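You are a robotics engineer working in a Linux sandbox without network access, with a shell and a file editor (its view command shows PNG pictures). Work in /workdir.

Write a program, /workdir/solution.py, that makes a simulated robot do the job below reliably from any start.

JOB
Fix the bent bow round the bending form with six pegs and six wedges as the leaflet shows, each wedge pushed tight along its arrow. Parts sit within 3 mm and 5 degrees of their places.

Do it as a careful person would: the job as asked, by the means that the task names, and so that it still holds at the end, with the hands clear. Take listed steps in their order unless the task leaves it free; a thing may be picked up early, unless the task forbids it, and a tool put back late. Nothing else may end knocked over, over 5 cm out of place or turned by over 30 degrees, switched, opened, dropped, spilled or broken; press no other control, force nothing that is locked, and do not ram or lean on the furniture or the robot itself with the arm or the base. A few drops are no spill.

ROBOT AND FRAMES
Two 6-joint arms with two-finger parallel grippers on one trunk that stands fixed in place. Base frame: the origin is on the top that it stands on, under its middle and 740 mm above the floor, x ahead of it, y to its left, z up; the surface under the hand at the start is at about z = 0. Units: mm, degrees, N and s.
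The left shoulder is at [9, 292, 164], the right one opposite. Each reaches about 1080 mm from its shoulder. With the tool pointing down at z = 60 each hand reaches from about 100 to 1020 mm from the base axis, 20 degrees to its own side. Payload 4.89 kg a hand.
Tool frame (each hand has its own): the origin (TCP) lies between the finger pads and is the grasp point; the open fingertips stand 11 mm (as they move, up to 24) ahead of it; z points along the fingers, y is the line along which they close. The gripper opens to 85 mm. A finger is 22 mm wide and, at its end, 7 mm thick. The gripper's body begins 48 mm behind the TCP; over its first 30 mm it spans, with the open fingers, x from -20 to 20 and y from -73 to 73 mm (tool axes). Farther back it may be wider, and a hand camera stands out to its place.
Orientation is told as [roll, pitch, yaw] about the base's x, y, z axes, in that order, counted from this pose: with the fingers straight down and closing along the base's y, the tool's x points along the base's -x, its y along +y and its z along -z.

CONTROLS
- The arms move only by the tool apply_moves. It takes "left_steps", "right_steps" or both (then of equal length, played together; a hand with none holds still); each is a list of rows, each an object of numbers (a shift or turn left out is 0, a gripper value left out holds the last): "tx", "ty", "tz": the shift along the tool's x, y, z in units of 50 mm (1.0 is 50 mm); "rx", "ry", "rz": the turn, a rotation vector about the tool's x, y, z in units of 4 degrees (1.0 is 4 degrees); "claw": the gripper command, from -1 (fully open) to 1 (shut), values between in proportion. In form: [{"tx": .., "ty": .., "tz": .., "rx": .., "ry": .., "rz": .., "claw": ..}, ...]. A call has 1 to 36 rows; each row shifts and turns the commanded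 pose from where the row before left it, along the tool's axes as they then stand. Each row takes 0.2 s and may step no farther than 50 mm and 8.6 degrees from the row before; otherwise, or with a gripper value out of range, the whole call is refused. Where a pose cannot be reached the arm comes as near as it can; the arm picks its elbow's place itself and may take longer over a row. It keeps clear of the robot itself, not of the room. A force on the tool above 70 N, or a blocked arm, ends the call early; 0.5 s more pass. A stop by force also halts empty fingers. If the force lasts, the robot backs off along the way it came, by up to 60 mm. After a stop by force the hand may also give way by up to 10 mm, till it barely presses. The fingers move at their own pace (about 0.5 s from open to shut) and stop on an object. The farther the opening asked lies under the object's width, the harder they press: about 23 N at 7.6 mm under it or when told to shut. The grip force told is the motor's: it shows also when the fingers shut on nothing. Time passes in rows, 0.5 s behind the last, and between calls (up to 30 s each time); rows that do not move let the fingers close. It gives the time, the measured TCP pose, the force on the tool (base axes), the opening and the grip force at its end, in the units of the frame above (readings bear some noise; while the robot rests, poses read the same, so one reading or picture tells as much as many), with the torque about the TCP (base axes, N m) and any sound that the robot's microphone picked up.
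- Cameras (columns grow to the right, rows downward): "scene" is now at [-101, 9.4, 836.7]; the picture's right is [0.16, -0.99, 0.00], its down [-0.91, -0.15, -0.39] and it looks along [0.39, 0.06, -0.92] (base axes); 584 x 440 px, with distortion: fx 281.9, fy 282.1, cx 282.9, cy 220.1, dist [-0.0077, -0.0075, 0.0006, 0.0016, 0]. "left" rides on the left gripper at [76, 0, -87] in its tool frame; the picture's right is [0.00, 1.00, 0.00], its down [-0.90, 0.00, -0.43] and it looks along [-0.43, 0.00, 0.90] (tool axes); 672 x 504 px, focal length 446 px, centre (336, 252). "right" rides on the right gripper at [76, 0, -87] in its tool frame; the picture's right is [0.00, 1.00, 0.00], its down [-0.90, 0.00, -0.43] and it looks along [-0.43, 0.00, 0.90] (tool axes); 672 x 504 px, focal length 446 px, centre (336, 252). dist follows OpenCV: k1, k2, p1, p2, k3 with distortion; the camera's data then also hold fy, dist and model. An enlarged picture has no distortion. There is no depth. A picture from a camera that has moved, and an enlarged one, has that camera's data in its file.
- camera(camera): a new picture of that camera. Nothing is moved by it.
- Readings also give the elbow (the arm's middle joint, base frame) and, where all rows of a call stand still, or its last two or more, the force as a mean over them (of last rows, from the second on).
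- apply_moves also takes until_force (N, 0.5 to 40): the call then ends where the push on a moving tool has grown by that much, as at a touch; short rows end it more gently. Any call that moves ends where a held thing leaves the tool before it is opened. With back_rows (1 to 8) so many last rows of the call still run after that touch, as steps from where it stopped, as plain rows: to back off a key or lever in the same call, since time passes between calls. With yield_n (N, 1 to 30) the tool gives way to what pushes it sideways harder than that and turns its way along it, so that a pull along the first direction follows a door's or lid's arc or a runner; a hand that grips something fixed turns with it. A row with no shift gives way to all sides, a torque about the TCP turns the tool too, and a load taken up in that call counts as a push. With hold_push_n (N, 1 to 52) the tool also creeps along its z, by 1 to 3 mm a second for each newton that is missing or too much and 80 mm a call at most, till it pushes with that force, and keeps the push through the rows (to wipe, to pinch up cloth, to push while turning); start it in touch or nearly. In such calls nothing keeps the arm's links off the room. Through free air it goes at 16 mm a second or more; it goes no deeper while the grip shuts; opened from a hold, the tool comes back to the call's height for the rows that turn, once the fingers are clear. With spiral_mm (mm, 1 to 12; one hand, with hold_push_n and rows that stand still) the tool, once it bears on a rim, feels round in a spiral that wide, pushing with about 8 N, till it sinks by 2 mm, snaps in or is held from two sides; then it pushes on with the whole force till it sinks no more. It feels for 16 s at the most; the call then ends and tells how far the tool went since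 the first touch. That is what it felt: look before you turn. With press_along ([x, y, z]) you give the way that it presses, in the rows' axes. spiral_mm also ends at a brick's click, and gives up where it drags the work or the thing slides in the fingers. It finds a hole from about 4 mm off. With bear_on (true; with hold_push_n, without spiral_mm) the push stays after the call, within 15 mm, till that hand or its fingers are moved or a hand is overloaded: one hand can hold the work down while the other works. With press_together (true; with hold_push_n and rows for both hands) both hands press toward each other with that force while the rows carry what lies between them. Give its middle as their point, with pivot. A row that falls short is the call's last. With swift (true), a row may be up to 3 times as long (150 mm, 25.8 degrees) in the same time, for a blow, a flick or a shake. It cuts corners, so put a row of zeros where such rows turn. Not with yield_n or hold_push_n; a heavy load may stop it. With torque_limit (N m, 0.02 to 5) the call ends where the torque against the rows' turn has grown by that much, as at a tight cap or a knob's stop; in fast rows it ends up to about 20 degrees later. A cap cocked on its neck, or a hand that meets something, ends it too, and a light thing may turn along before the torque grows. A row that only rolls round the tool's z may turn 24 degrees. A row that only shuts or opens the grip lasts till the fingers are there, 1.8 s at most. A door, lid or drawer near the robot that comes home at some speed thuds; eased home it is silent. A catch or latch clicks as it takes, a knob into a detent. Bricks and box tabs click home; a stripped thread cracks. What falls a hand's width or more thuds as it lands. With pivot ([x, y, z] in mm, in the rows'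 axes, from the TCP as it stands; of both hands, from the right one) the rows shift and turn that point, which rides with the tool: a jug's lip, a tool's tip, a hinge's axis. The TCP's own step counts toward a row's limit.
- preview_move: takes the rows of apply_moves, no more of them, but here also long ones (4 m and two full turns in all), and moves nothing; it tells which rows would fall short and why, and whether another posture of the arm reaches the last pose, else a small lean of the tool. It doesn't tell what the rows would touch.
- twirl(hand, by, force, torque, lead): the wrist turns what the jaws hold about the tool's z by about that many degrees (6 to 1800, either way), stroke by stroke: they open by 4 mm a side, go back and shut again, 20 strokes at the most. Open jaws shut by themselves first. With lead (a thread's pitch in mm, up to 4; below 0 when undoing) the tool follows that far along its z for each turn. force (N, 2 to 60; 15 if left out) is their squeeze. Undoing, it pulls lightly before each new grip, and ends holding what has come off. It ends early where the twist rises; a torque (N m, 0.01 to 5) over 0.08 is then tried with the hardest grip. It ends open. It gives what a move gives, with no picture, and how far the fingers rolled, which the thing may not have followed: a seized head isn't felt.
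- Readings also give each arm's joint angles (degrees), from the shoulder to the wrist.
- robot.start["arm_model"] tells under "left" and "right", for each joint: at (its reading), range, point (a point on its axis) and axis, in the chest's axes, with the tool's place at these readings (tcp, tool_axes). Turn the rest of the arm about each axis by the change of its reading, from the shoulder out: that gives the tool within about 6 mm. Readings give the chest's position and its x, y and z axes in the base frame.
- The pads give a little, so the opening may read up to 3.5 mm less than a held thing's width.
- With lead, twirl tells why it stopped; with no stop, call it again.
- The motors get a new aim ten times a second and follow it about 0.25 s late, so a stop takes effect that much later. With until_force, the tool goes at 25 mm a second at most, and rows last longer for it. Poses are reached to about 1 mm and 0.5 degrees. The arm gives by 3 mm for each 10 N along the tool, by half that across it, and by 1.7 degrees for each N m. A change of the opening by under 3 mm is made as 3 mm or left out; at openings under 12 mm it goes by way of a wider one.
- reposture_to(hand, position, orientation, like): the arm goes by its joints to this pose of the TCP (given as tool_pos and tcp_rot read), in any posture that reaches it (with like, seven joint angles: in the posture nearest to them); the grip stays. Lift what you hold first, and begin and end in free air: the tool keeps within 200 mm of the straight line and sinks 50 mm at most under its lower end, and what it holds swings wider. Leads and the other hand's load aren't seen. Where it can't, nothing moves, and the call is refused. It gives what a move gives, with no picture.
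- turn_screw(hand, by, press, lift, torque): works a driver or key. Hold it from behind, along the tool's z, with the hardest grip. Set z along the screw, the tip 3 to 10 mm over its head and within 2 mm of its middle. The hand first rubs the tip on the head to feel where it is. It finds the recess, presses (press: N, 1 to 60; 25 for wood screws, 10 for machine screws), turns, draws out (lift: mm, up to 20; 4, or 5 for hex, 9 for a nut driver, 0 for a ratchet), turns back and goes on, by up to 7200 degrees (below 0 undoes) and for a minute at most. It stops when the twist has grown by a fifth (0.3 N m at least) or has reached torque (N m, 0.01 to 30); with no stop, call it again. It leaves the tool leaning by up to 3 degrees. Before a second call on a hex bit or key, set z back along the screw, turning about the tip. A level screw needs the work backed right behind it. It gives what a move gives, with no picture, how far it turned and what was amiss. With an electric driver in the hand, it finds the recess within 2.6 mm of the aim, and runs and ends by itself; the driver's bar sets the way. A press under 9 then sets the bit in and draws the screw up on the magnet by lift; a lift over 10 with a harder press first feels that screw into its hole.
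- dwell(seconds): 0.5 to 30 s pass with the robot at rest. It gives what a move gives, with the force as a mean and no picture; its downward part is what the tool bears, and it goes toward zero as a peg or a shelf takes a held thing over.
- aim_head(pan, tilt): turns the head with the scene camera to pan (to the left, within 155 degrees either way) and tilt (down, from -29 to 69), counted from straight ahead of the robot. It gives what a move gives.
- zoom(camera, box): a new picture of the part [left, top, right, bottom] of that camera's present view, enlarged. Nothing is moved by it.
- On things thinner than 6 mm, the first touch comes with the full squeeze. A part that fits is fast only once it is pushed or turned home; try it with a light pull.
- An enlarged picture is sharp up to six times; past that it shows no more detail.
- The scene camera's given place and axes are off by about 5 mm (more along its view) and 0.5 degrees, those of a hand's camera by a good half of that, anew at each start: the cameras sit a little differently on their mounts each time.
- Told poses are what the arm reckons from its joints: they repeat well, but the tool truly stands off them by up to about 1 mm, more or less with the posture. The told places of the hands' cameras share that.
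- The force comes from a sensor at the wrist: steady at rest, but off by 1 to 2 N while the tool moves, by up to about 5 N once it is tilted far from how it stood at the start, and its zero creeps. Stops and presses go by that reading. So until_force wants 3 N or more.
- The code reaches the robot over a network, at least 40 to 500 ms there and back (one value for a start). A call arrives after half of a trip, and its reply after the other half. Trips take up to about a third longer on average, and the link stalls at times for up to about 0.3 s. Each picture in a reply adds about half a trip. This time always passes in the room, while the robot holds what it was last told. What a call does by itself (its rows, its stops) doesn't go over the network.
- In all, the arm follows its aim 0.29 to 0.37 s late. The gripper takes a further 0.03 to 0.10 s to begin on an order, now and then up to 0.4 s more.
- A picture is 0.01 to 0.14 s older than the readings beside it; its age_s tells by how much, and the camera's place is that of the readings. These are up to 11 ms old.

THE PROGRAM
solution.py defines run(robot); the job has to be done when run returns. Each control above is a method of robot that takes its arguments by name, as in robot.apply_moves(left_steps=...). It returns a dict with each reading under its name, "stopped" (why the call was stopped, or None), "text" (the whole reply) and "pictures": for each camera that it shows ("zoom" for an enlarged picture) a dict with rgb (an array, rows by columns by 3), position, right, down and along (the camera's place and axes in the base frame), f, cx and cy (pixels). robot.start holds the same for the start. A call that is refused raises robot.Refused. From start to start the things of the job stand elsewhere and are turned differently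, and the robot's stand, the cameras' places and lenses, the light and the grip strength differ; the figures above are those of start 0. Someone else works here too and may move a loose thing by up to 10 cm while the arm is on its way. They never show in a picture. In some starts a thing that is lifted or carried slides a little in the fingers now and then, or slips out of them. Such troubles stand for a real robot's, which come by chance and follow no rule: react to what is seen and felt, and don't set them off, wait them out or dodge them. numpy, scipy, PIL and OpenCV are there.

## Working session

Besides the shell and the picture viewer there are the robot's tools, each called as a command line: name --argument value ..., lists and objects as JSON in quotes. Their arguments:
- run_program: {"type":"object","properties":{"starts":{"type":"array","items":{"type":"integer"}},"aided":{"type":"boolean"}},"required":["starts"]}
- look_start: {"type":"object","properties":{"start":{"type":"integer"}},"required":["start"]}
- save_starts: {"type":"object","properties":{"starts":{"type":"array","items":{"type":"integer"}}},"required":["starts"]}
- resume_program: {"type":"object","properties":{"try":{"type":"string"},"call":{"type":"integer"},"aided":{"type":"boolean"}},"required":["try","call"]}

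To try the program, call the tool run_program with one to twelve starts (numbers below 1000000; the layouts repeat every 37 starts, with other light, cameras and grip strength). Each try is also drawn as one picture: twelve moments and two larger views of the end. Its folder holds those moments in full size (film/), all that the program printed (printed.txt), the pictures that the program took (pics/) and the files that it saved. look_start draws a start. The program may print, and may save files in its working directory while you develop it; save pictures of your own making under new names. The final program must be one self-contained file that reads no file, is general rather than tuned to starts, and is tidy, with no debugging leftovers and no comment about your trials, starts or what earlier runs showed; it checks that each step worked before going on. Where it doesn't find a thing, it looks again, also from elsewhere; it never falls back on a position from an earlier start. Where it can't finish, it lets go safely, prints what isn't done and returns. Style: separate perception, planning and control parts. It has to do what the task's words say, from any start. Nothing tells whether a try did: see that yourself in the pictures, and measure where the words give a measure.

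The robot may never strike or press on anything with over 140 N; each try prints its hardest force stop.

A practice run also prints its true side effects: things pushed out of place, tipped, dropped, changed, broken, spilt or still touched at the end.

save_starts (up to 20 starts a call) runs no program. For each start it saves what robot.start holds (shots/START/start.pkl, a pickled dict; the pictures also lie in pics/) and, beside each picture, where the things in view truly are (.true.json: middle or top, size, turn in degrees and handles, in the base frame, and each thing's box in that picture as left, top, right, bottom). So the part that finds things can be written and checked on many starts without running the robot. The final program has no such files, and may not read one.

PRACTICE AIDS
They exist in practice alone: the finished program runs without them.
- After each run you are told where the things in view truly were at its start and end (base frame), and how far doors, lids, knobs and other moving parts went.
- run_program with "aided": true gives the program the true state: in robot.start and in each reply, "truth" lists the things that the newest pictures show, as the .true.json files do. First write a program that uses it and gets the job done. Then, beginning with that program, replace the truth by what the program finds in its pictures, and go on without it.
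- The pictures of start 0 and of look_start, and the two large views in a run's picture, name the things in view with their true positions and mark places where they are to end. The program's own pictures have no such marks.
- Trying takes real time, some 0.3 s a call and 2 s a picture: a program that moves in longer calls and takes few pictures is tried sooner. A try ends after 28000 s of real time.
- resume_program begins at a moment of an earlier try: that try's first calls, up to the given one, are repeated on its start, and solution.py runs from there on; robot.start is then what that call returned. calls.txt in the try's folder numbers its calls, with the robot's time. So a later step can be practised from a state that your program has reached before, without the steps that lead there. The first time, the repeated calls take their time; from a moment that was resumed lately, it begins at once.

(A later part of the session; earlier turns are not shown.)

```bash
cd /workdir && wc -l src/*.py && cat build.sh && cat src/00_head.py src/10_geometry.py
```

```text
   36 src/00_head.py
  405 src/10_geometry.py
  210 src/20_perception.py
  117 src/22_board.py
  228 src/24_bench.py
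   60 src/26_close.py
  378 src/30_planning.py
  139 src/40_control.py
  573 src/50_job.py
 2146 total
#!/bin/bash
# build.sh [tail]  -> solution.py
cd /workdir; cat src/*.py $@ > solution.py; python3 -m py_compile solution.py
"""Wedge a bent bow round a bending form.

The leaflet's steps are: lay the bow round the form, set the six pegs, drive
the three wedges on the left and then the three on the right.

The file has five parts: geometry, perception, planning, control and the job.
Lengths are in mm, angles in degrees, forces in N; a pose is a 4 x 4 matrix.
"""

import contextlib
import itertools
from collections import namedtuple

import cv2
import numpy as np
from scipy import ndimage
from scipy.optimize import least_squares
from scipy.spatial.transform import Rotation


class Trouble(Exception):
    """A step did not work out; it may be tried again."""


class NoWay(Trouble):
    """A pose cannot be reached from here."""


class Lost(Trouble):
    """A part is not where it should be, and has to be looked for near `place`."""

    def __init__(self, shape, place, what):
        super().__init__(f"the {shape.name} {what}")
        self.shape, self.place = shape, place


# =============================================================================
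# Geometry: poses, the shapes of the parts and the ways to hold them
# =============================================================================

def shift(x=0.0, y=0.0, z=0.0):
    pose = np.eye(4)
    pose[:3, 3] = x, y, z
    return pose


def turn(x=0.0, y=0.0, z=0.0):
    """The pose for a rotation vector."""
    pose = np.eye(4)
    pose[:3, :3] = Rotation.from_rotvec([x, y, z], degrees=True).as_matrix()
    return pose


def step_pose(six):
    return shift(*six[:3]) @ turn(*six[3:])


def level(x, y, z, yaw):
    return shift(x, y, z) @ turn(z=yaw)


def inverse(pose):
    return np.linalg.inv(pose)


def carry(pose, points):
    return np.asarray(points, float) @ pose[:3, :3].T + pose[:3, 3]


def place_of(pose):
    return pose[:3, 3]


def yaw_of(pose):
    return np.degrees(np.arctan2(pose[1, 0], pose[0, 0]))


def tilt_of(pose):
    """The angle between a pose's z axis and the vertical, up or down."""
    return np.degrees(np.arccos(min(1.0, abs(pose[2, 2]))))


def rotation_of(pose):
    return Rotation.from_matrix(pose[:3, :3]).as_rotvec(degrees=True)


def apart(a, b):
    """The distance between two poses as seen from above."""
    return np.linalg.norm(a[:2, 3] - b[:2, 3])


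def difference(a, b):
    """The distance and the angle between two poses."""
    between = inverse(a) @ b
    return np.linalg.norm(place_of(between)), np.linalg.norm(rotation_of(between))


def wrap(angle):
    return (angle + 180.0) % 360.0 - 180.0


def unit(vectors):
    return vectors / np.maximum(np.linalg.norm(vectors, axis=-1, keepdims=True), 1e-9)


def circle(angles):
    angles = np.radians(angles)
    return np.stack([np.cos(angles), np.sin(angles), np.zeros_like(angles)], -1)


def lattice(xs, ys, zs):
    return np.stack(np.meshgrid(xs, ys, zs, indexing="ij"), -1).reshape(-1, 3).astype(float)


def oblong(low, high):
    return np.array([(low[0], low[1]), (high[0], low[1]), (high[0], high[1]), (low[0], high[1])])


def outward_normals(outline):
    sides = unit(np.roll(outline, -1, 0) - outline)
    return np.c_[sides[:, 1], -sides[:, 0], np.zeros(len(sides))]


class Solid:
    """A convex prism, as the planes of its faces. The arms keep `margin` off it."""

    def __init__(self, pose, outline, bottom, top, margin=0.0):
        outline = np.asarray(outline, float)[:, :2]
        outward = outward_normals(outline)
        self.normals = np.vstack([outward, (0, 0, 1), (0, 0, -1)]) @ pose[:3, :3].T
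        self.offsets = (np.r_[(outward[:, :2] * outline).sum(1), top, -bottom]
                        + self.normals @ place_of(pose))
        self.top = max(carry(pose, np.c_[outline, np.full(len(outline), z)])[:, 2].max()
                       for z in (bottom, top))
        self.margin = margin

    def distance(self, points):
        return (points @ self.normals.T - self.offsets).max(-1)

    def blocks(self, eye, points, grown):
        """Which points it hides from the eye, when grown by so much."""
        slopes = (points - eye) @ self.normals.T + 1e-9
        meets = (self.offsets + grown - self.normals @ eye) / slopes
        enters = np.where(slopes < 0, meets, 0.0).max(-1)
        return enters < np.where(slopes > 0, meets, 1.0).min(-1).clip(max=1.0)


class Rod:
    """A link of the robot: a capsule, or one for each pose of a track."""

    top, margin = np.inf, 0.0

    def __init__(self, start, end, radius):
        self.start, self.end, self.radius = np.asarray(start), np.asarray(end), radius

    def distance(self, points):
        axis = (self.end - self.start)[..., None, :]
        offsets = points - self.start[..., None, :]
        share = ((offsets * axis).sum(-1) / (axis * axis).sum(-1)).clip(0, 1)
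        return np.linalg.norm(offsets - share[..., None] * axis, axis=-1) - self.radius

    def blocks(self, eye, points, grown):
        """Which points it hides from the eye, when grown by so much."""
        sight, axis = unit(points - eye), self.end - self.start
        start, axis = (vector - (vector * sight).sum(-1, keepdims=True) * sight
                       for vector in (self.start - eye, axis))
        share = (-(start * axis).sum(-1) / ((axis * axis).sum(-1) + 1e-9)).clip(0, 1)
        depth = ((self.start + share[..., None] * (self.end - self.start) - eye) * sight).sum(-1)
        depth = depth.clip(0, np.linalg.norm(points - eye, axis=-1))
        return self.distance(eye + sight * depth[..., None]) < grown


class Shape:
    """An upright prism with chamfered rims, as points along its edges.

    Each point has the direction of its edge and the normals of the two faces
    that meet there. The origin lies at half height.
    """

    def __init__(self, name, outline, height, chamfer, spacing, pieces=None):
        outline = np.array(outline, float)[:, :2]
        self.name, self.height, self.pieces = name, height, pieces or [outline]
        outward = outward_normals(outline)
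        before = np.roll(outward, 1, 0)
        mitre = (outward + before) / (1 + (outward * before).sum(1, keepdims=True))
        up = np.tile([0.0, 0.0, 1.0], (len(outline), 1))
        corners = np.c_[outline, np.zeros(len(outline))]
        wall = up * (height / 2 - chamfer)
        edges = [(corners - wall, corners + wall, before, outward)]
        for sense in (1, -1):
            bevel = unit(outward + sense * up)
            rim = corners - chamfer * mitre + sense * up * height / 2
            for ring, face in ((rim, sense * up), (corners + sense * wall, outward)):
                edges.append((ring, np.roll(ring, -1, 0), face, bevel))
        samples = []
        for start, end, one, other in zip(*(np.vstack(part) for part in zip(*edges))):
            count = max(1, round(np.linalg.norm(end - start) / spacing))
            for share in (np.arange(count) + 0.5) / count:
                samples.append((start + share * (end - start), unit(end - start), one, other))
        self.points, self.tangents, self.faces, self.other_faces = map(np.array, zip(*samples))
        self.sharp = (self.faces * self.other_faces).sum(1) < 0.8
        self.centre = (self.points.min(0) + self.points.max(0)) / 2
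        self.sparse = self.points[np.unique(np.round(self.points / 9), axis=0,
                                            return_index=True)[1]]

    def edges(self, pose, eye, creases=False):
        """Points on the outline as seen from eye, and the way out across it."""
        points = carry(pose, self.points)
        axes = pose[:3, :3].T
        sight = unit(points - eye)
        one, other = self.faces @ axes, self.other_faces @ axes
        sees_one, sees_other = (one * sight).sum(1) < 0, (other * sight).sum(1) < 0
        chosen = (sees_one & sees_other & self.sharp) if creases else (sees_one != sees_other)
        points, facing = points[chosen], (one + other)[chosen]
        across = np.cross(self.tangents[chosen] @ axes, sight[chosen])
        plain = np.linalg.norm(across, axis=1) > 0.25
        across = unit(across) * np.sign((across * facing).sum(1, keepdims=True))
        return points[plain], across[plain]

    def solids(self, pose, margin=0.0):
        return [Solid(pose, piece, -self.height / 2, self.height / 2, margin)
                for piece in self.pieces]


# ---- the parts
# The bow and the board have their origin at the centre of the arc and x toward
# the crown; the wedge has x toward its thin end.

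BOW_INNER, BOW_OUTER, BOW_LEG = 100.2, 114.2, 95.0
BOW_MIDDLE = (BOW_INNER + BOW_OUTER) / 2
WEDGE_LENGTH, WEDGE_THICK, WEDGE_THIN = 60.0, 18.0, 4.0
WEDGE_TAPER = np.degrees(np.arctan((WEDGE_THICK - WEDGE_THIN) / 2 / WEDGE_LENGTH))
PEG_RADIUS = 8.0


def u_line(radius, leg, step=10):
    """A half circle with a straight leg at each end."""
    arc = circle(np.arange(-90, 91, step))[:, :2] * radius
    return np.vstack([(-leg, -radius), arc, (-leg, radius)])


def bow_shape():
    outline = np.vstack([u_line(BOW_OUTER, BOW_LEG), u_line(BOW_INNER, BOW_LEG)[::-1]])
    outer, inner = u_line(BOW_OUTER, BOW_LEG, 15), u_line(BOW_INNER, BOW_LEG, 15)
    pieces = list(np.stack([outer[:-1], outer[1:], inner[1:], inner[:-1]], 1))
    return Shape("bow", outline, 20.0, 0.6, 7.0, pieces)


BOW = bow_shape()
WEDGE = Shape("wedge", [(-30, -9), (30, -2), (30, 2), (-30, 9)], 22.0, 0.5, 2.5)
PEG = Shape("peg", circle(np.arange(0, 360, 15)) * PEG_RADIUS, 68.0, 1.5, 3.0,
            [circle(np.arange(0, 360, 30)) * PEG_RADIUS * 1.03])
BLOCK = Shape("peg block", oblong((-72.5, -47.5), (72.5, 47.5)), 26.0, 1.5, 6.0)
LEAFLET = Shape("leaflet", oblong((-150, -210), (150, 210)), 3.0, 0.5, 12.0)
ARROW_HEAD = Shape("arrow", [(0, -5), (11.8, 0), (0, 5)], 0.1, 0.01, 0.8)

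BLOCK_SLOTS = lattice((-50, 0, 50), (-25, 25), [6.0])  # where the pegs' feet stand

# ---- the board

BOARD_TOP, FORM_TOP, HOLE_DEPTH = 30.0, 54.0, 25.0
BOARD_OUTLINE, FORM_OUTLINE = oblong((-123, -170), (161, 170)), u_line(100.0, 90.0, 15)
HOLE_RADIUS, SCREW_RADIUS, HOLE_OFFSET = 7.9, 4.4, 18.7
SCREWS = np.vstack([lattice((-110.2, 148.2), (-157.8, 157.8), [BOARD_TOP + 0.6]),
                    lattice([-50], (-50, 50), [FORM_TOP + 0.6]), [(50, 0, FORM_TOP + 0.6)]])
BOW_SEAT = shift(z=BOARD_TOP + BOW.height / 2)
DRAWN_ADVANCE = 26.1  # how far past its peg the leaflet draws a wedge's tip

WedgeState = namedtuple("WedgeState", "advance gap swing")


class Station:
    """One hole of the board with its arrow.

    The frame lies on the board at the bow's outer face with x along the arrow;
    the hole is on the side that `side` (1 left, -1 right) gives for -y.
    """

    def __init__(self, name, side, angle, down_leg=0.0):
        self.name, self.side, self.on_leg = name, side, down_leg > 0
        self.lean = 15.0 if angle < 45 else 0.0  # of the hand, off the leaflet behind the crown
        self.frame = (turn(z=side * angle) @ shift(BOW_OUTER, side * down_leg, BOARD_TOP)
                      @ turn(z=side * 90))
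        self.hole = carry(self.frame, (0, -side * HOLE_OFFSET, 0))
        self.peg = shift(*self.hole) @ shift(z=PEG.height / 2 - HOLE_DEPTH)
        self.drawn = WedgeState(DRAWN_ADVANCE, 0.0, 0.0 if self.on_leg else -1.4)
        along, out = (13.4, 37.6) if self.on_leg else (12.9, 38.1)
        self.arrow = self.frame @ level(along, -side * out, 0.1, side * self.drawn.swing)

    def wedge_at(self, advance, gap, swing):
        """A wedge's pose, its tip `advance` past the peg and `gap` off the bow,
        its thick end swung out by `swing`."""
        return (self.frame @ shift(advance, -self.side * gap, WEDGE.height / 2)
                @ turn(z=self.side * (swing + WEDGE_TAPER))
                @ shift(-WEDGE_LENGTH / 2, -self.side * WEDGE_THIN / 2))

    def state_of(self, wedge):
        local = inverse(self.frame) @ wedge
        x, y, _ = carry(local, (WEDGE_LENGTH / 2, self.side * WEDGE_THIN / 2, 0))
        return WedgeState(x, -self.side * y, self.side * yaw_of(local) - WEDGE_TAPER)


# On each side the crown comes first, to seat the bow, and the leg before the
# shoulder, whose wedge would lie in its way.
STATIONS = [Station(f"{word} {name}", side, *where)
            for word, side in (("left", 1), ("right", -1))
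            for name, where in (("crown", (21.4,)), ("leg", (90.0, 58.4)), ("shoulder", (71.4,)))]
HOLES = np.array([station.hole for station in STATIONS]) - (0, 0, 1.0)

# ---- the hand, in its tool frame

FINGERS_DOWN = turn(y=180)
FINGERTIP, FINGER_HALF_WIDTH, PAD_DEPTH, FULL_OPENING = 24.0, 11.0, 8.0, 85.0
PAD = shift(z=FINGERTIP - PAD_DEPTH)  # the part of the pads that holds
HAND_CAMERA = shift(76, 0, -87) @ turn(y=-25.4) @ turn(z=90)
CAMERA_BOXES = [((20, -28, -122), (100, 28, -80)), ((-57, -28, -125), (-20, 28, -80))]


def hand_down(x, y, z, yaw):
    return level(x, y, z, yaw) @ FINGERS_DOWN


def gripper_boxes(opening):
    """The gripper as boxes (low corner, high corner)."""
    tip, half = np.interp(opening, (20, 40, 60, 85), (FINGERTIP, 22.5, 19, 11)), opening / 2
    widest = np.interp(opening, (0, 60), (65, 73))
    one_side = [((-11, half, tip - 6), (11, half + 7, tip)),
                ((-11, half, tip - 24), (11, half + 14, tip - 6)),
                ((-11, half, tip - 40), (11, half + 20, tip - 24)),
                ((-16, half, tip - 65), (16, min(half + 42, widest), tip - 40)),
                ((-20, 0, -85), (20, widest, max(-48, tip - 65)))]
    return one_side + [((a[0], -b[1], a[2]), (b[0], -a[1], b[2])) for a, b in one_side]


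def gripper_solids(tool, opening):
    return [Solid(tool, oblong(low, high), low[2], high[2]) for low, high in gripper_boxes(opening)]


# ---- how parts rest, and how they can be held

Grip = namedtuple("Grip", "pose opening width")
Posture = namedtuple("Posture", "shape rest alike shifting turning", defaults=((), ()))
Posture.__doc__ = """A way to rest: the pose over the spot, and the turns that leave it looking
the same. With the `shifting` grips it can be put elsewhere as it lies, with the `turning`
ones it can be put down in another posture. Grips are given in the spot's frame."""


def grips(x, y, low, heading, leans, width, room=7.0):
    """Grips at (x, y) that close across `heading`, their lowest corner at `low`.

    The wrist leans toward the heading. Each comes with the camera on either side.
    """
    found = []
    for lean, flip in itertools.product(leans, (180, 0)):
        cos, sin, _ = circle(abs(lean))
        pad = level(x, y, low + PAD_DEPTH * cos + FINGER_HALF_WIDTH * sin, heading)
        found.append(Grip(pad @ turn(y=lean) @ turn(z=flip) @ FINGERS_DOWN @ inverse(PAD),
                          width + 2 * room, width))
    return found


def joined(lists):
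    return list(itertools.chain.from_iterable(lists))


def bow_grips(angle, leans=(0,), down_leg=0.0):
    x, y, _ = circle(angle) * BOW_MIDDLE
    return grips(x - down_leg, y, 3.0, angle + 90, leans, BOW_OUTER - BOW_INNER, 9.0)


def wedge_grips(x, face, leans=(0,), low=4.0, room=7.0):
    """Grips with one pad flat on a face; the other bears on its rear edge."""
    rear = max(x - FINGER_HALF_WIDTH, -WEDGE_LENGTH / 2)
    slope = np.tan(np.radians(WEDGE_TAPER))
    return grips(x, -face * (x - rear) * slope, low, -face * WEDGE_TAPER, leans,
                 (WEDGE_THICK + WEDGE_THIN) / 2 - 2 * rear * slope, room)


def end_grips(length):
    """Grips from end to end, for what lies along a wall. Wide-open fingers are shorter."""
    return joined(grips(0, (front + rear) / 2, -3.0, 90 + np.degrees((front - rear) / length),
                        [0], length, 6.0)
                  for front, rear in itertools.product((0, 8, -8), repeat=2))


LEANS = (0, 20, -20, 40, -40)
BOW_FLAT = Posture(BOW, shift(z=10), (0,), joined(
    [bow_grips(angle, LEANS[:3]) for angle in (0, 30, -30, 60, -60, 85, -85)]
    + [bow_grips(angle, LEANS[:3], 25) for angle in (90, -90)]))
PEG_UPRIGHT = Posture(PEG, shift(z=34), range(0, 180, 30), grips(0, 0, 50, 0, LEANS, 16))
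PEG_LYING = Posture(PEG, shift(z=8) @ turn(y=90), (0, 180),
                    joined(grips(x, 0, 2, 0, LEANS[:3], 16) for x in (0, 26)) + end_grips(68),
                    joined(grips(x, 0, 2, 0, (45, 55), 16, 10) for x in (16, 24, 2)))
WEDGE_UPRIGHT = Posture(WEDGE, shift(z=11), (0,), end_grips(WEDGE_LENGTH) + joined(
    wedge_grips(x, face, LEANS, low) for x in (-12, -26, 4) for face, low in ((1, 4), (-1, 10))))
WEDGE_ON_SIDE = Posture(WEDGE, shift(z=5.46) @ turn(y=WEDGE_TAPER) @ turn(x=90), (0,),
                        joined(grips(x, 0, 2, 0, LEANS[:3], 22) for x in (-8, -28, 12))
                        + end_grips(WEDGE_LENGTH),
                        joined(grips(x, 0, 2, 0, (50, 40), 22) for x in (-6, 4)))
WEDGE_ON_END = Posture(WEDGE, shift(z=30) @ turn(y=-90), (0, 180),
                       grips(0, 0, 20, 90, LEANS[:3], 22), grips(-5, 0, 12, 0, (-45,), 15, 9))
BLOCK_FLAT = Posture(BLOCK, shift(z=13), (0, 180))
LEAFLET_LEANING = Posture(LEAFLET, shift(z=132) @ turn(y=-60), (0,))

# For each shape the posture that it is used in comes first; each of the others
# is turned into the one before it by a regrasp.
POSTURES = {BOW: [BOW_FLAT], PEG: [PEG_UPRIGHT, PEG_LYING], BLOCK: [BLOCK_FLAT],
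            WEDGE: [WEDGE_UPRIGHT, WEDGE_ON_END, WEDGE_ON_SIDE], LEAFLET: [LEAFLET_LEANING]}


def turns_needed(posture):
    return [each is posture for each in POSTURES[posture.shape]].index(True)


class Part:
    """A thing at rest. `spot` is the frame on the surface under it."""

    def __init__(self, posture, spot):
        self.posture, self.spot, self.shape = posture, spot, posture.shape
        self.pose = spot @ posture.rest
        self.solids = self.shape.solids(self.pose, margin=1.5)

    @property
    def centre(self):
        return carry(self.pose, self.shape.centre)

    def is_like(self, other):
        return self.posture is other.posture and apart(self.spot, other.spot) < 12


def resting(posture, pose):
    return Part(posture, pose @ inverse(posture.rest))


def leaning(shape, pose):
    """A part at any pose, in the posture that this is nearest to."""
    alike = [pose @ turn(z=roll) @ turn(x=flip) for flip in (0, 180)
             for roll in (range(0, 360, 3) if shape is PEG else [0])]
    return resting(*max(itertools.product(POSTURES[shape], alike),
                        key=lambda pair: pair[1][2, :3] @ pair[0].rest[2, :3]))
```

```bash
cd /workdir && cat src/50_job.py
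```

```text
# =============================================================================
# The job
# =============================================================================

ATTEMPTS = 8
HEAD_AIMS = [(0, 65), (15, 60), (-15, 60)]
TIGHT_ADVANCE, TIGHT_FORCE = 28.0, 5.0  # the play of bow and peg is used up by either
SEATED_ADVANCE, SEATED_SWING = (DRAWN_ADVANCE + 0.2, DRAWN_ADVANCE + 2.8), 3.5


class Mover:
    """Gets the hands about the bench."""

    def __init__(self, robot):
        self.link = Link(robot)
        self.head = Head(self.link)
        self.hands = [Hand(self.link, name) for name in ("left", "right")]
        self.hands[0].partner, self.hands[1].partner = self.hands[::-1]
        self.busy = self.hands[0]
        self.bench = None

    def surroundings(self, hand):
        """The things that a hand has to keep off, the robot aside."""
        if self.bench is None:
            return [Solid(shift(), oblong((350, -2000), (2000, 2000)), 0, 290)]
        load, tool = hand.partner.load, hand.partner.pose
        return (self.bench.room() + self.bench.things()
                + (load.shape.solids(tool @ load.pose) if load else []))

    def travel(self, hand, goal, opening=None, onward=()):
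        """Go by a clear route. The poses `onward` have to be in reach from there."""
        body = hand_points(max(hand.opening, opening or 0), hand.load)
        routes = clear_routes(hand.arm, hand.pose, goal, body,
                              hand.rest_of_robot() + self.surroundings(hand))
        beyond = [hand.arm.coordinates(pose) for pose in onward]
        for stops in itertools.islice(routes, 4):
            if hand.reaches(track_through(stops + beyond, 30, 12)):
                hand.follow(stops, 30 if hand.load else 45, opening)
                return
        raise NoWay(f"the {hand.name} hand finds no clear way")

    def rest(self, hand):
        if difference(hand.pose, rest_pose(hand.arm))[0] > 10:
            self.travel(hand, rest_pose(hand.arm))

    def make_way_for(self, hand):
        self.rest(hand.partner)
        self.busy = hand

    def rise(self, hand, height):
        """Straight up, till the fingertips are at least so high."""
        lack = height - carry(hand.pose, (0, 0, FINGERTIP))[2]
        if lack > 1:
            hand.move(shift(z=lack) @ hand.pose)


class Finder(Mover):
    """Looks for the things on the bench."""

    def __init__(self, robot):
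        super().__init__(robot)
        self.just_seen = []  # the parts that the last look from above has shown
        self.refuted = []  # parts that were not there for a closer look or for the fingers

    def get_ready(self):
        """Find the furniture and the parts, and calibrate the three cameras."""
        for hand in self.hands:
            self.rise(hand, 315)
        for hand in self.hands:
            self.rest(hand)
        self.bench = self.find_bench()
        self.survey(BLOCK, BOW, WEDGE)
        for hand in self.hands[::-1]:
            self.calibrate_hand(hand)
        self.rest(self.busy)
        self.bench.set_board(self.busy.board)
        close = self.head.look(place_of(self.bench.board), 190)
        self.head.mount, _ = calibrate([close], self.bench.board, board_known=True)
        self.bench.forget(*self.bench.all_of(WEDGE))
        self.take_stock([self.head.look()], LEAFLET)
        self.survey(BLOCK, BOW, WEDGE)

    def find_bench(self):
        """The board, the table and the leaflet; the head turns till it sees them."""
        for aim in [None] + HEAD_AIMS:
            if aim:
                self.head.aim(*aim)
            whole = self.head.look()
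            self.head.colour = table_colour([whole])
            board = find_board(whole, (400, 0), 300, np.arange(-30, 31, 2))
            if board is not None:
                bench = Bench(board, find_table(whole.balance(self.head.colour), board))
                bench.loose = find_parts([whole], bench, LEAFLET)
                if bench.loose:
                    return bench
        raise Trouble("the board with its leaflet was not found")

    def calibrate_hand(self, hand):
        self.make_way_for(hand)
        views = []
        for yaw, height in ((90, 200), (30, 270), (-30, 170), (-90, 230), (-170, 200)):
            yaw *= hand.arm.side
            x, y, _ = place_of(self.bench.board) - circle(yaw) * (0.15 * height + 20)
            with contextlib.suppress(NoWay):
                self.travel(hand, hand_down(x, y, height, yaw), opening=0)
                views.append(hand.look())
        if len(views) < 3:
            raise Trouble(f"the {hand.name} hand cannot get over the board")
        hand.mount, hand.board = calibrate(views, self.bench.board)
        hand.colour = table_colour(views)

    def take_stock(self, views, shape):
        """Enter the parts of a shape that the views show, and return them."""
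        found = [part for part in find_parts(views, self.bench, shape)
                 if sum(part.is_like(other) for other in self.refuted) < 2]
        for part in found:
            if shape is BLOCK:
                pegs = pegs_in(views, self.bench, part)
                self.bench.forget(*filter(in_block, self.bench.loose))
                self.bench.loose += pegs
            self.bench.note(part)
        return found

    def survey(self, *shapes):
        """Look the table over with the scene camera."""
        low, high = self.bench.table
        small = [shape for shape in shapes if shape in (PEG, WEDGE)]
        large = [shape for shape in shapes if shape not in small]
        if large:
            whole = self.head.look()
            for shape in large:
                for part in find_parts([whole], self.bench, shape, doubt=0.15):
                    self.take_stock([self.head.look(part.centre, 260)], shape)
        if small:
            for share in lattice((1 / 4, 3 / 4), (1 / 6, 1 / 2, 5 / 6), [0]):
                centre = carry(self.bench.board, np.r_[low + (high - low) * share[:2], 0])
                view = self.head.look(centre, 235)
                for shape in small:
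                    self.take_stock([view], shape)

    def look_over(self, point):
        """Up to three views from above, taken well apart, of what lies round a place."""
        points = point * (1, 1, 0) + np.vstack(
            [circle(np.arange(0, 360, 30)) * radius for radius in (10, 50, 110)])
        choices = [(share + 0.15 * (hand is self.busy), hand, pose) for hand in self.hands
                   for pose, share in overlooks(hand.arm, points, robot_beside(hand.partner.arm),
                                                self.surroundings(hand))]
        views = []
        for merit, hand, pose in sorted(choices, key=lambda choice: -choice[0]):
            if not views or (len(views) < 3 and hand is self.busy and merit > 0.5 and all(
                    apart(view.pose, pose @ HAND_CAMERA) > 100 for view in views)):
                with contextlib.suppress(NoWay):
                    self.make_way_for(hand)
                    self.travel(hand, pose, opening=0)
                    views.append(hand.look())
        return views

    def look_for(self, shape, point):
        """Look from above for a kind of part round a place. Tells whether any is there."""
        views, bench = self.look_over(point), self.bench
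        if not views:
            return False
        bench.forget(*(part for part in bench.all_of(shape) if not in_block(part)
                       and share_shown(views, part, bench.things(part)) > 0.8))
        blocks = self.take_stock(views, BLOCK) if shape is PEG else []
        self.just_seen = self.take_stock(views, shape) + [
            part for part in bench.loose if blocks and in_block(part)]
        return bool(self.just_seen)

    def search(self, shape):
        """Look everywhere: with the scene camera, then from above, spot by spot."""
        for hand in self.hands:
            self.rest(hand)
        self.refuted.clear()
        self.survey(BLOCK, shape)
        spots = self.bench.spots(200).reshape(-1, 3) + (100, 100, 0)
        spots = sorted(spots[self.bench.on_table(spots)],
                       key=lambda spot: np.linalg.norm(spot - place_of(self.bench.board)))
        for spot in [part.centre for part in self.bench.all_of(shape)] + spots:
            if self.look_for(shape, spot):
                return
        raise Trouble(f"no {shape.name} was found")


class Handler(Finder):
    """Picks parts up and puts them down."""

    def __init__(self, robot):
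        super().__init__(robot)
        self.spent = []  # the moves that have been tried in the present step

    def approach(self, shape, goals):
        """Bring a hand over the part that is best to take. Returns the move."""
        planner = Planner(self.bench, [hand.arm for hand in self.hands], self.spent)
        for move in itertools.islice(planner.moves(shape, goals, self.busy.arm), 40):
            hand = self.hands[move.arm is self.hands[1].arm]
            self.make_way_for(hand)
            lifted, hover = way_out(move.take)
            try:
                self.travel(hand, hover, move.grip.opening, (lifted, shift(z=-6) @ move.take))
                return move
            except NoWay:
                self.spent.append(move)
        self.spent.clear()
        self.bench.forget(*self.bench.all_of(shape))
        raise Trouble(f"no {shape.name} can be reached")

    def look_again(self, part):
        """Find out what has become of a part that is not where it was."""
        self.bench.forget(part)
        self.refuted.append(part)
        holders = self.bench.all_of(BLOCK) if in_block(part) else []
        self.look_for(part.shape, (holders + [part])[0].centre)

    def confirm(self, move):
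        """Look at a part from over it. Returns the move as corrected, if it still holds."""
        hand, bench, old = self.busy, self.bench, move.part
        views, others = [hand.look()], bench.things(but=old)
        if old in self.just_seen and share_shown(views, old) < 0.3:
            return move
        part, sure = refit(views, old, others, 4.0, least_seen=0.1)
        if old.shape is not BOW and not in_block(old) and tilt_of(old.spot) < 1:
            part, sure = max((part, sure), identify(views, old.shape, place_of(old.spot), others),
                             key=lambda pair: pair[1])
        if sure < (0.5 if in_block(old) else SEARCHES[old.shape].sure - 0.1) or bench.is_fitted(part):
            if old in self.just_seen:
                self.spent.append(move)
            self.look_again(old)
            return None
        bench.forget(old)
        bench.note(part)
        take = part.pose @ inverse(old.pose) @ move.take
        if part.posture is not old.posture or max(difference(take, move.take)) > 12:
            return None
        gaps = clearance(hand.arm, way_in(hand.arm, take), hand_points(move.grip.opening),
                         bench.room()[1:] + bench.things(but=part))
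        return move._replace(part=part, take=take) if gaps.min() > 0 else None

    def pick(self, move):
        """Take a part and lift it. Tells whether the fingers have it."""
        hand = self.busy
        hand.move(way_out(move.take)[0], move.take, pace=5, touch=6)
        if difference(hand.pose, move.take)[0] < 3.5:
            hand.set_opening(0)
        if abs(hand.opening - move.grip.width) > 4.5:
            hand.set_opening(move.grip.opening)
            hand.move(*way_out(hand.pose), pace=12)
            self.spent.append(move)
            self.look_again(move.part)
            return False
        hand.load, hand.taken = Load(move.part.shape, inverse(hand.pose) @ move.part.pose), move
        self.bench.forget(move.part)
        hand.move(*way_out(hand.pose), pace=12)
        return True

    def check_load(self, hand, view, tool):
        """Measure how the load lies in the hand, which is at `tool` for this view."""
        held, support = refit_load(view, tool, *hand.load, self.bench.things())
        if support > 0.5:
            hand.load = Load(hand.load.shape, held)

    def lower(self, hand, target):
        """Bring the load down on a pose till it bears on what is under it."""
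        give = target @ inverse(hand.load.pose)
        hand.move_exactly(shift(z=26) @ give, pace=12)
        hand.move(shift(z=-6) @ give, pace=4, touch=6)

    def park(self, hand, target):
        """Put the load down where it can be taken anew."""
        self.travel(hand, way_out(target @ inverse(hand.load.pose))[1])
        shape = hand.load.shape
        if shape is not BOW:
            self.check_load(hand, hand.look(), hand.pose)
        self.lower(hand, target)
        hand.release(hand.taken.grip.opening)
        self.bench.note(leaning(shape, target))
        hand.move(*way_out(hand.pose), pace=12)

    def fetch(self, shape, goals):
        """Get a part into a hand, held so that it can go to its place. Returns the move."""
        for _ in range(14):
            if not self.bench.all_of(shape):
                self.search(shape)
            if shape is BOW and not self.look_for(BOW, self.bench.all_of(BOW)[0].centre):
                self.bench.forget(*self.bench.all_of(BOW))
                continue
            move = self.confirm(self.approach(shape, goals))
            if move is not None and self.pick(move):
                if not move.parked:
                    return move
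                self.park(self.busy, move.target)
                self.spent.append(move)
        raise Trouble(f"no {shape.name} could be taken")

    def let_go(self):
        """Lift the hand at work clear, and put what it holds back where it came from."""
        hand = self.busy
        self.make_way_for(hand)
        self.rise(hand, 100)
        if hand.load:
            self.spent.append(hand.taken)
            try:
                self.park(hand, hand.taken.part.pose)
            except NoWay:
                hand.move(shift(z=FINGERTIP - hand.pose[2, 3]) @ hand.pose, pace=5, touch=6)
                hand.release(hand.taken.grip.opening)
                self.rise(hand, 100)

    def recover(self, trouble):
        """Get the hands free and clear, and find what has fallen."""
        self.let_go()
        if isinstance(trouble, Lost):
            for point in (trouble.place, place_of(self.bench.board)):
                self.look_for(trouble.shape, point)


class Job(Handler):
    """The leaflet's steps."""

    def on_board(self, hand, pose):
        """A pose on the bench, as one arm's own reckoning has it."""
        return hand.board @ inverse(self.bench.board) @ pose

    # ---- the bow

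    def lay_bow(self):
        move = self.fetch(BOW, bow_goals(self.bench.board))
        hand, helper = self.busy, self.busy.partner
        target = self.on_board(hand, move.target)
        self.travel(hand, shift(z=55) @ target @ inverse(hand.load.pose))
        self.watch_bow(helper, hand)
        if not any(self.lower_bow(hand, helper, target) for _ in range(3)):
            raise Trouble("the bow does not go round the form")
        hand.release(24)
        self.bench.note(resting(BOW_FLAT, move.target))
        self.rise(hand, 90)
        laid = inverse(hand.board) @ target
        for _ in range(3):
            self.push_bow(hand, laid)
            laid, support = read_bow(helper.look(), helper.board, self.bench.fixture)
            if support > 0.6 and max(difference(laid, BOW_SEAT)) < 1.6:
                self.bench.forget(*self.bench.all_of(BOW))
                self.bench.fitted[BOW] = resting(BOW_FLAT, self.bench.board @ BOW_SEAT)
                return
        raise Lost(BOW, place_of(self.bench.board), "does not sit round the form")

    def watch_bow(self, helper, hand):
        """Bring the free hand's camera over the form, well clear of the hand at work."""
        robot = helper.rest_of_robot() + hand.arm.as_obstacles(shift(z=-55) @ hand.pose)
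        sights = carry(helper.board, np.vstack([HOLES, SCREWS, carry(BOW_SEAT, BOW.sparse[::12])]))
        for pose, _ in overlooks(helper.arm, sights, robot, self.surroundings(helper), 45)[:8]:
            with contextlib.suppress(NoWay):
                return self.travel(helper, pose, opening=0)
        raise NoWay("the free hand cannot watch the bow")

    def lower_bow(self, hand, helper, target):
        """Lower the bow as the other hand watches. Tells whether it lies flat on the board."""
        def measure():
            view = helper.look()
            self.check_load(hand, view,
                            board_in_view(view, helper.board) @ inverse(hand.board) @ hand.pose)

        measure()
        self.lower(hand, target)
        measure()
        if max(difference(hand.pose @ hand.load.pose, target)) < 4:
            return True
        hand.move(shift(z=55) @ hand.pose, pace=12)
        return False

    def push_bow(self, hand, laid):
        """Push the crown home with the shut fingers."""
        yaw = 90 * np.sign(yaw_of(inverse(hand.board) @ hand.pose @ FINGERS_DOWN))

        def pusher(gap, height):
            return hand.board @ hand_down(BOW_OUTER + 7 + gap, 0, height + FINGERTIP, yaw)

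        hand.move(pusher(laid[0, 3] + 6, 90), opening=0)
        if hand.move(pusher(laid[0, 3] + 6, 44), pace=5, touch=6):
            raise Lost(BOW, place_of(self.bench.board), "does not lie where it was put")
        hand.move(pusher(-6, 44), pace=3, touch=15)
        hand.move(pusher(15, 44), pusher(15, 110))

    # ---- the pegs

    def set_peg(self, station):
        move = self.fetch(PEG, peg_goals(self.bench.board, station))
        hand = self.busy
        target = self.on_board(hand, move.target)
        if not any(self.insert_peg(hand, station, target.copy()) for _ in range(4)):
            raise Trouble("the peg does not go into its hole")
        hand.release(26)
        seat = self.bench.board @ station.peg
        proud = self.press_peg(hand, station)
        if proud > 2.5:
            self.bench.note(resting(PEG_UPRIGHT, shift(z=proud) @ seat))
            raise Trouble("the peg does not stand at full depth")
        if proud < -2.5:
            raise Lost(PEG, place_of(seat), "is not in its hole")
        self.bench.fitted[PEG, station] = resting(PEG_UPRIGHT, seat)

    def insert_peg(self, hand, station, target):
        """Tells whether the peg in the hand has gone well into its hole."""
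        self.travel(hand, shift(z=75) @ target @ inverse(hand.load.pose))
        view = hand.look()
        self.check_load(hand, view, hand.pose)
        hole = find_hole(view, carry(hand.board, station.hole - (0, 0, 1)), 4)
        if hole is not None:
            target[:2, 3] = hole[:2]
        give = target @ inverse(hand.load.pose)
        hand.move_exactly(shift(z=HOLE_DEPTH + 4) @ give, pace=12)
        hand.move(give, pace=3, touch=8)
        for options in ({}, {"spiral_mm": 4}):
            if hand.pose[2, 3] > give[2, 3] + 3:
                hand.press(15, **options)
        if hand.pose[2, 3] < give[2, 3] + 8:
            return True
        hand.move(shift(z=50) @ hand.pose, pace=8)
        return False

    def press_peg(self, hand, station):
        """Push on a peg's head. Returns how far it is felt to stand above full depth."""
        head = carry(hand.board @ station.peg, (0, 0, PEG.height / 2 + FINGERTIP))
        home = hand_down(*head, yaw_of(hand.pose @ FINGERS_DOWN))
        self.rise(hand, 95)
        hand.move(shift(z=22) @ home, opening=0)
        hand.move(shift(z=-6) @ home, pace=3, touch=10)
        proud = hand.pose[2, 3] - home[2, 3]
        self.rise(hand, 100)
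        return proud

    # ---- the wedges

    def drive_wedge(self, station):
        """Bring a wedge to a station if none is there, and see that it ends tight."""
        state = self.wedge_state(station) or self.place_wedge(station)
        for _ in range(5):
            board, state = self.sight_wedge(station, state)
            askew = abs(state.swing - station.drawn.swing) > SEATED_SWING
            if state.advance > SEATED_ADVANCE[1] - 0.4 * askew:
                self.ease_wedge(self.busy, board, station, state)
            elif state.advance < SEATED_ADVANCE[0] or askew:
                state = self.push_wedge(self.busy, board, station, state)
            else:
                self.bench.forget(*self.wedges_at(station))
                self.bench.fitted[WEDGE, station] = resting(
                    WEDGE_UPRIGHT, self.bench.board @ station.wedge_at(*state))
                return
        raise Trouble("the wedge does not come tight in its place")

    def wedges_at(self, station):
        """The loose wedges that lie so that a push takes them home at a station."""
        return [part for part in self.bench.all_of(WEDGE) if part.posture is WEDGE_UPRIGHT
                and can_push(station, station.state_of(inverse(self.bench.board) @ part.pose))]

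    def wedge_state(self, station):
        """The state of the wedge that is known to lie at a station, or None."""
        if (WEDGE, station) in self.bench.fitted:
            self.bench.note(self.bench.fitted.pop((WEDGE, station)))
        return next((station.state_of(inverse(self.bench.board) @ part.pose)
                     for part in self.wedges_at(station)), None)

    def place_wedge(self, station):
        """Put a wedge down with its tip between a peg and the bow. Returns its state."""
        move = self.fetch(WEDGE, wedge_goals(self.bench.board, station))
        hand, state = self.busy, wedge_path(station)[0]
        self.travel(hand, shift(z=60) @ self.on_board(hand, move.target) @ inverse(hand.load.pose))
        view = hand.look()
        board = board_at_arrow(view, hand.board, station, self.bench.things())
        self.check_load(hand, view, hand.pose)
        self.lower(hand, board @ station.wedge_at(*state))
        hand.release(23)
        self.bench.note(resting(WEDGE_UPRIGHT, move.target))
        self.rise(hand, 83)
        return state

    def sight_wedge(self, station, state):
        """Look at a station's wedge from over it. Returns the board's pose and its state."""
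        for hand in (self.busy, self.busy.partner):
            self.make_way_for(hand)
            behind = hand.board @ behind_wedge(station, on_path(station, state.advance))
            with contextlib.suppress(NoWay):
                self.travel(hand, shift(z=48) @ behind @ shift(x=-10), opening=0, onward=[behind])
                return self.measure_wedge(hand, station, state)
        raise NoWay("no hand gets behind the wedge")

    def measure_wedge(self, hand, station, expected):
        self.bench.forget(*self.wedges_at(station))
        view, others = hand.look(robot_hides=False), self.bench.things()
        board = board_at_arrow(view, hand.board, station, others)
        state, support = read_wedge(view, board, station, expected, others)
        pose = self.bench.board @ station.wedge_at(*state)
        if support < 0.6 or not can_push(station, state):
            raise Lost(WEDGE, place_of(pose), "is not at its peg")
        self.bench.note(resting(WEDGE_UPRIGHT, pose))
        return board, state

    def push_wedge(self, hand, board, station, state):
        """Push a wedge along its arrow till it is tight. Returns its state."""
        start, *track = [board @ pose for pose in pushing_track(station, state)]
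        hand.move(shift(z=33) @ start)
        if hand.move(start, pace=5, touch=6):
            raise Lost(WEDGE, place_of(start), "leaves no room for the fingers")
        unloaded = hand.force
        hand.move(*track, pace=3, touch=12)
        way, across = (board @ station.frame)[:3, :2].T
        state = on_path(station, max(state.advance, wedge_path(station)[-1].advance))
        for _ in range(10):
            _, state = self.measure_wedge(hand, station, state)
            lack, askew = TIGHT_ADVANCE - state.advance, state.swing - station.drawn.swing
            if (lack < 0.25 and abs(askew) < 3) or (unloaded - hand.force) @ way > TIGHT_FORCE:
                break
            forward = max(lack - 1.2, np.clip(lack, 0, 0.8))
            inward = np.clip(askew / 4, -1.5, 1.5)
            hand.move(shift(*(way * forward + across * station.side * inward)) @ hand.pose, pace=1.5)
            state = state._replace(advance=state.advance + forward)
        hand.move(hand.pose @ shift(x=-4), shift(z=48) @ hand.pose @ shift(x=-4), pace=12)
        return state

    def ease_wedge(self, hand, board, station, state):
        """Press on a wedge that has gone too far, and draw it back a little."""
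        on_top = board @ on_wedge(station, state)
        hand.move(shift(z=30) @ on_top)
        hand.move(shift(z=-4) @ on_top, pace=3, touch=5)
        hand.press(12, slide=TIGHT_ADVANCE - state.advance - 0.5)
        self.rise(hand, 83)

    def check_wedges(self, stations):
        """Look the wedges over again: driving one can shift the others."""
        for station in stations:
            self.drive_wedge(station)

    # ---- all of it

    def steps(self):
        steps = [("find the parts", self.get_ready), ("lay the bow", self.lay_bow)]
        steps += [(f"set the {each.name} peg", self.set_peg, each) for each in STATIONS]
        for side, done in (("left", STATIONS[:3]), ("right", STATIONS)):
            steps += [(f"drive the {each.name} wedge", self.drive_wedge, each) for each in done[-3:]]
            steps += [(f"check the wedges with the {side} ones in", self.check_wedges, done)]
        return steps

    def attempt(self, name, step, *arguments):
        """Try a step till it has worked. Tells whether it has."""
        trouble = None
        for _ in range(ATTEMPTS):
            try:
                if trouble:
                    self.recover(trouble)
                step(*arguments)
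            except (Trouble, self.link.robot.Refused) as new:
                print(f"{name}: {new}")
                trouble = new
            else:
                print(f"done: {name}")
                self.spent.clear()
                return True
        return False

    def withdraw(self):
        for action in (self.let_go, self.let_go, lambda: self.rest(self.busy)):
            with contextlib.suppress(Trouble, self.link.robot.Refused):
                action()


def run(robot):
    job = Job(robot)
    steps = job.steps()
    while steps and job.attempt(*steps[0]):
        steps.pop(0)
    job.withdraw()
    for name, *_ in steps:
        print(f"NOT DONE: {name}")
```

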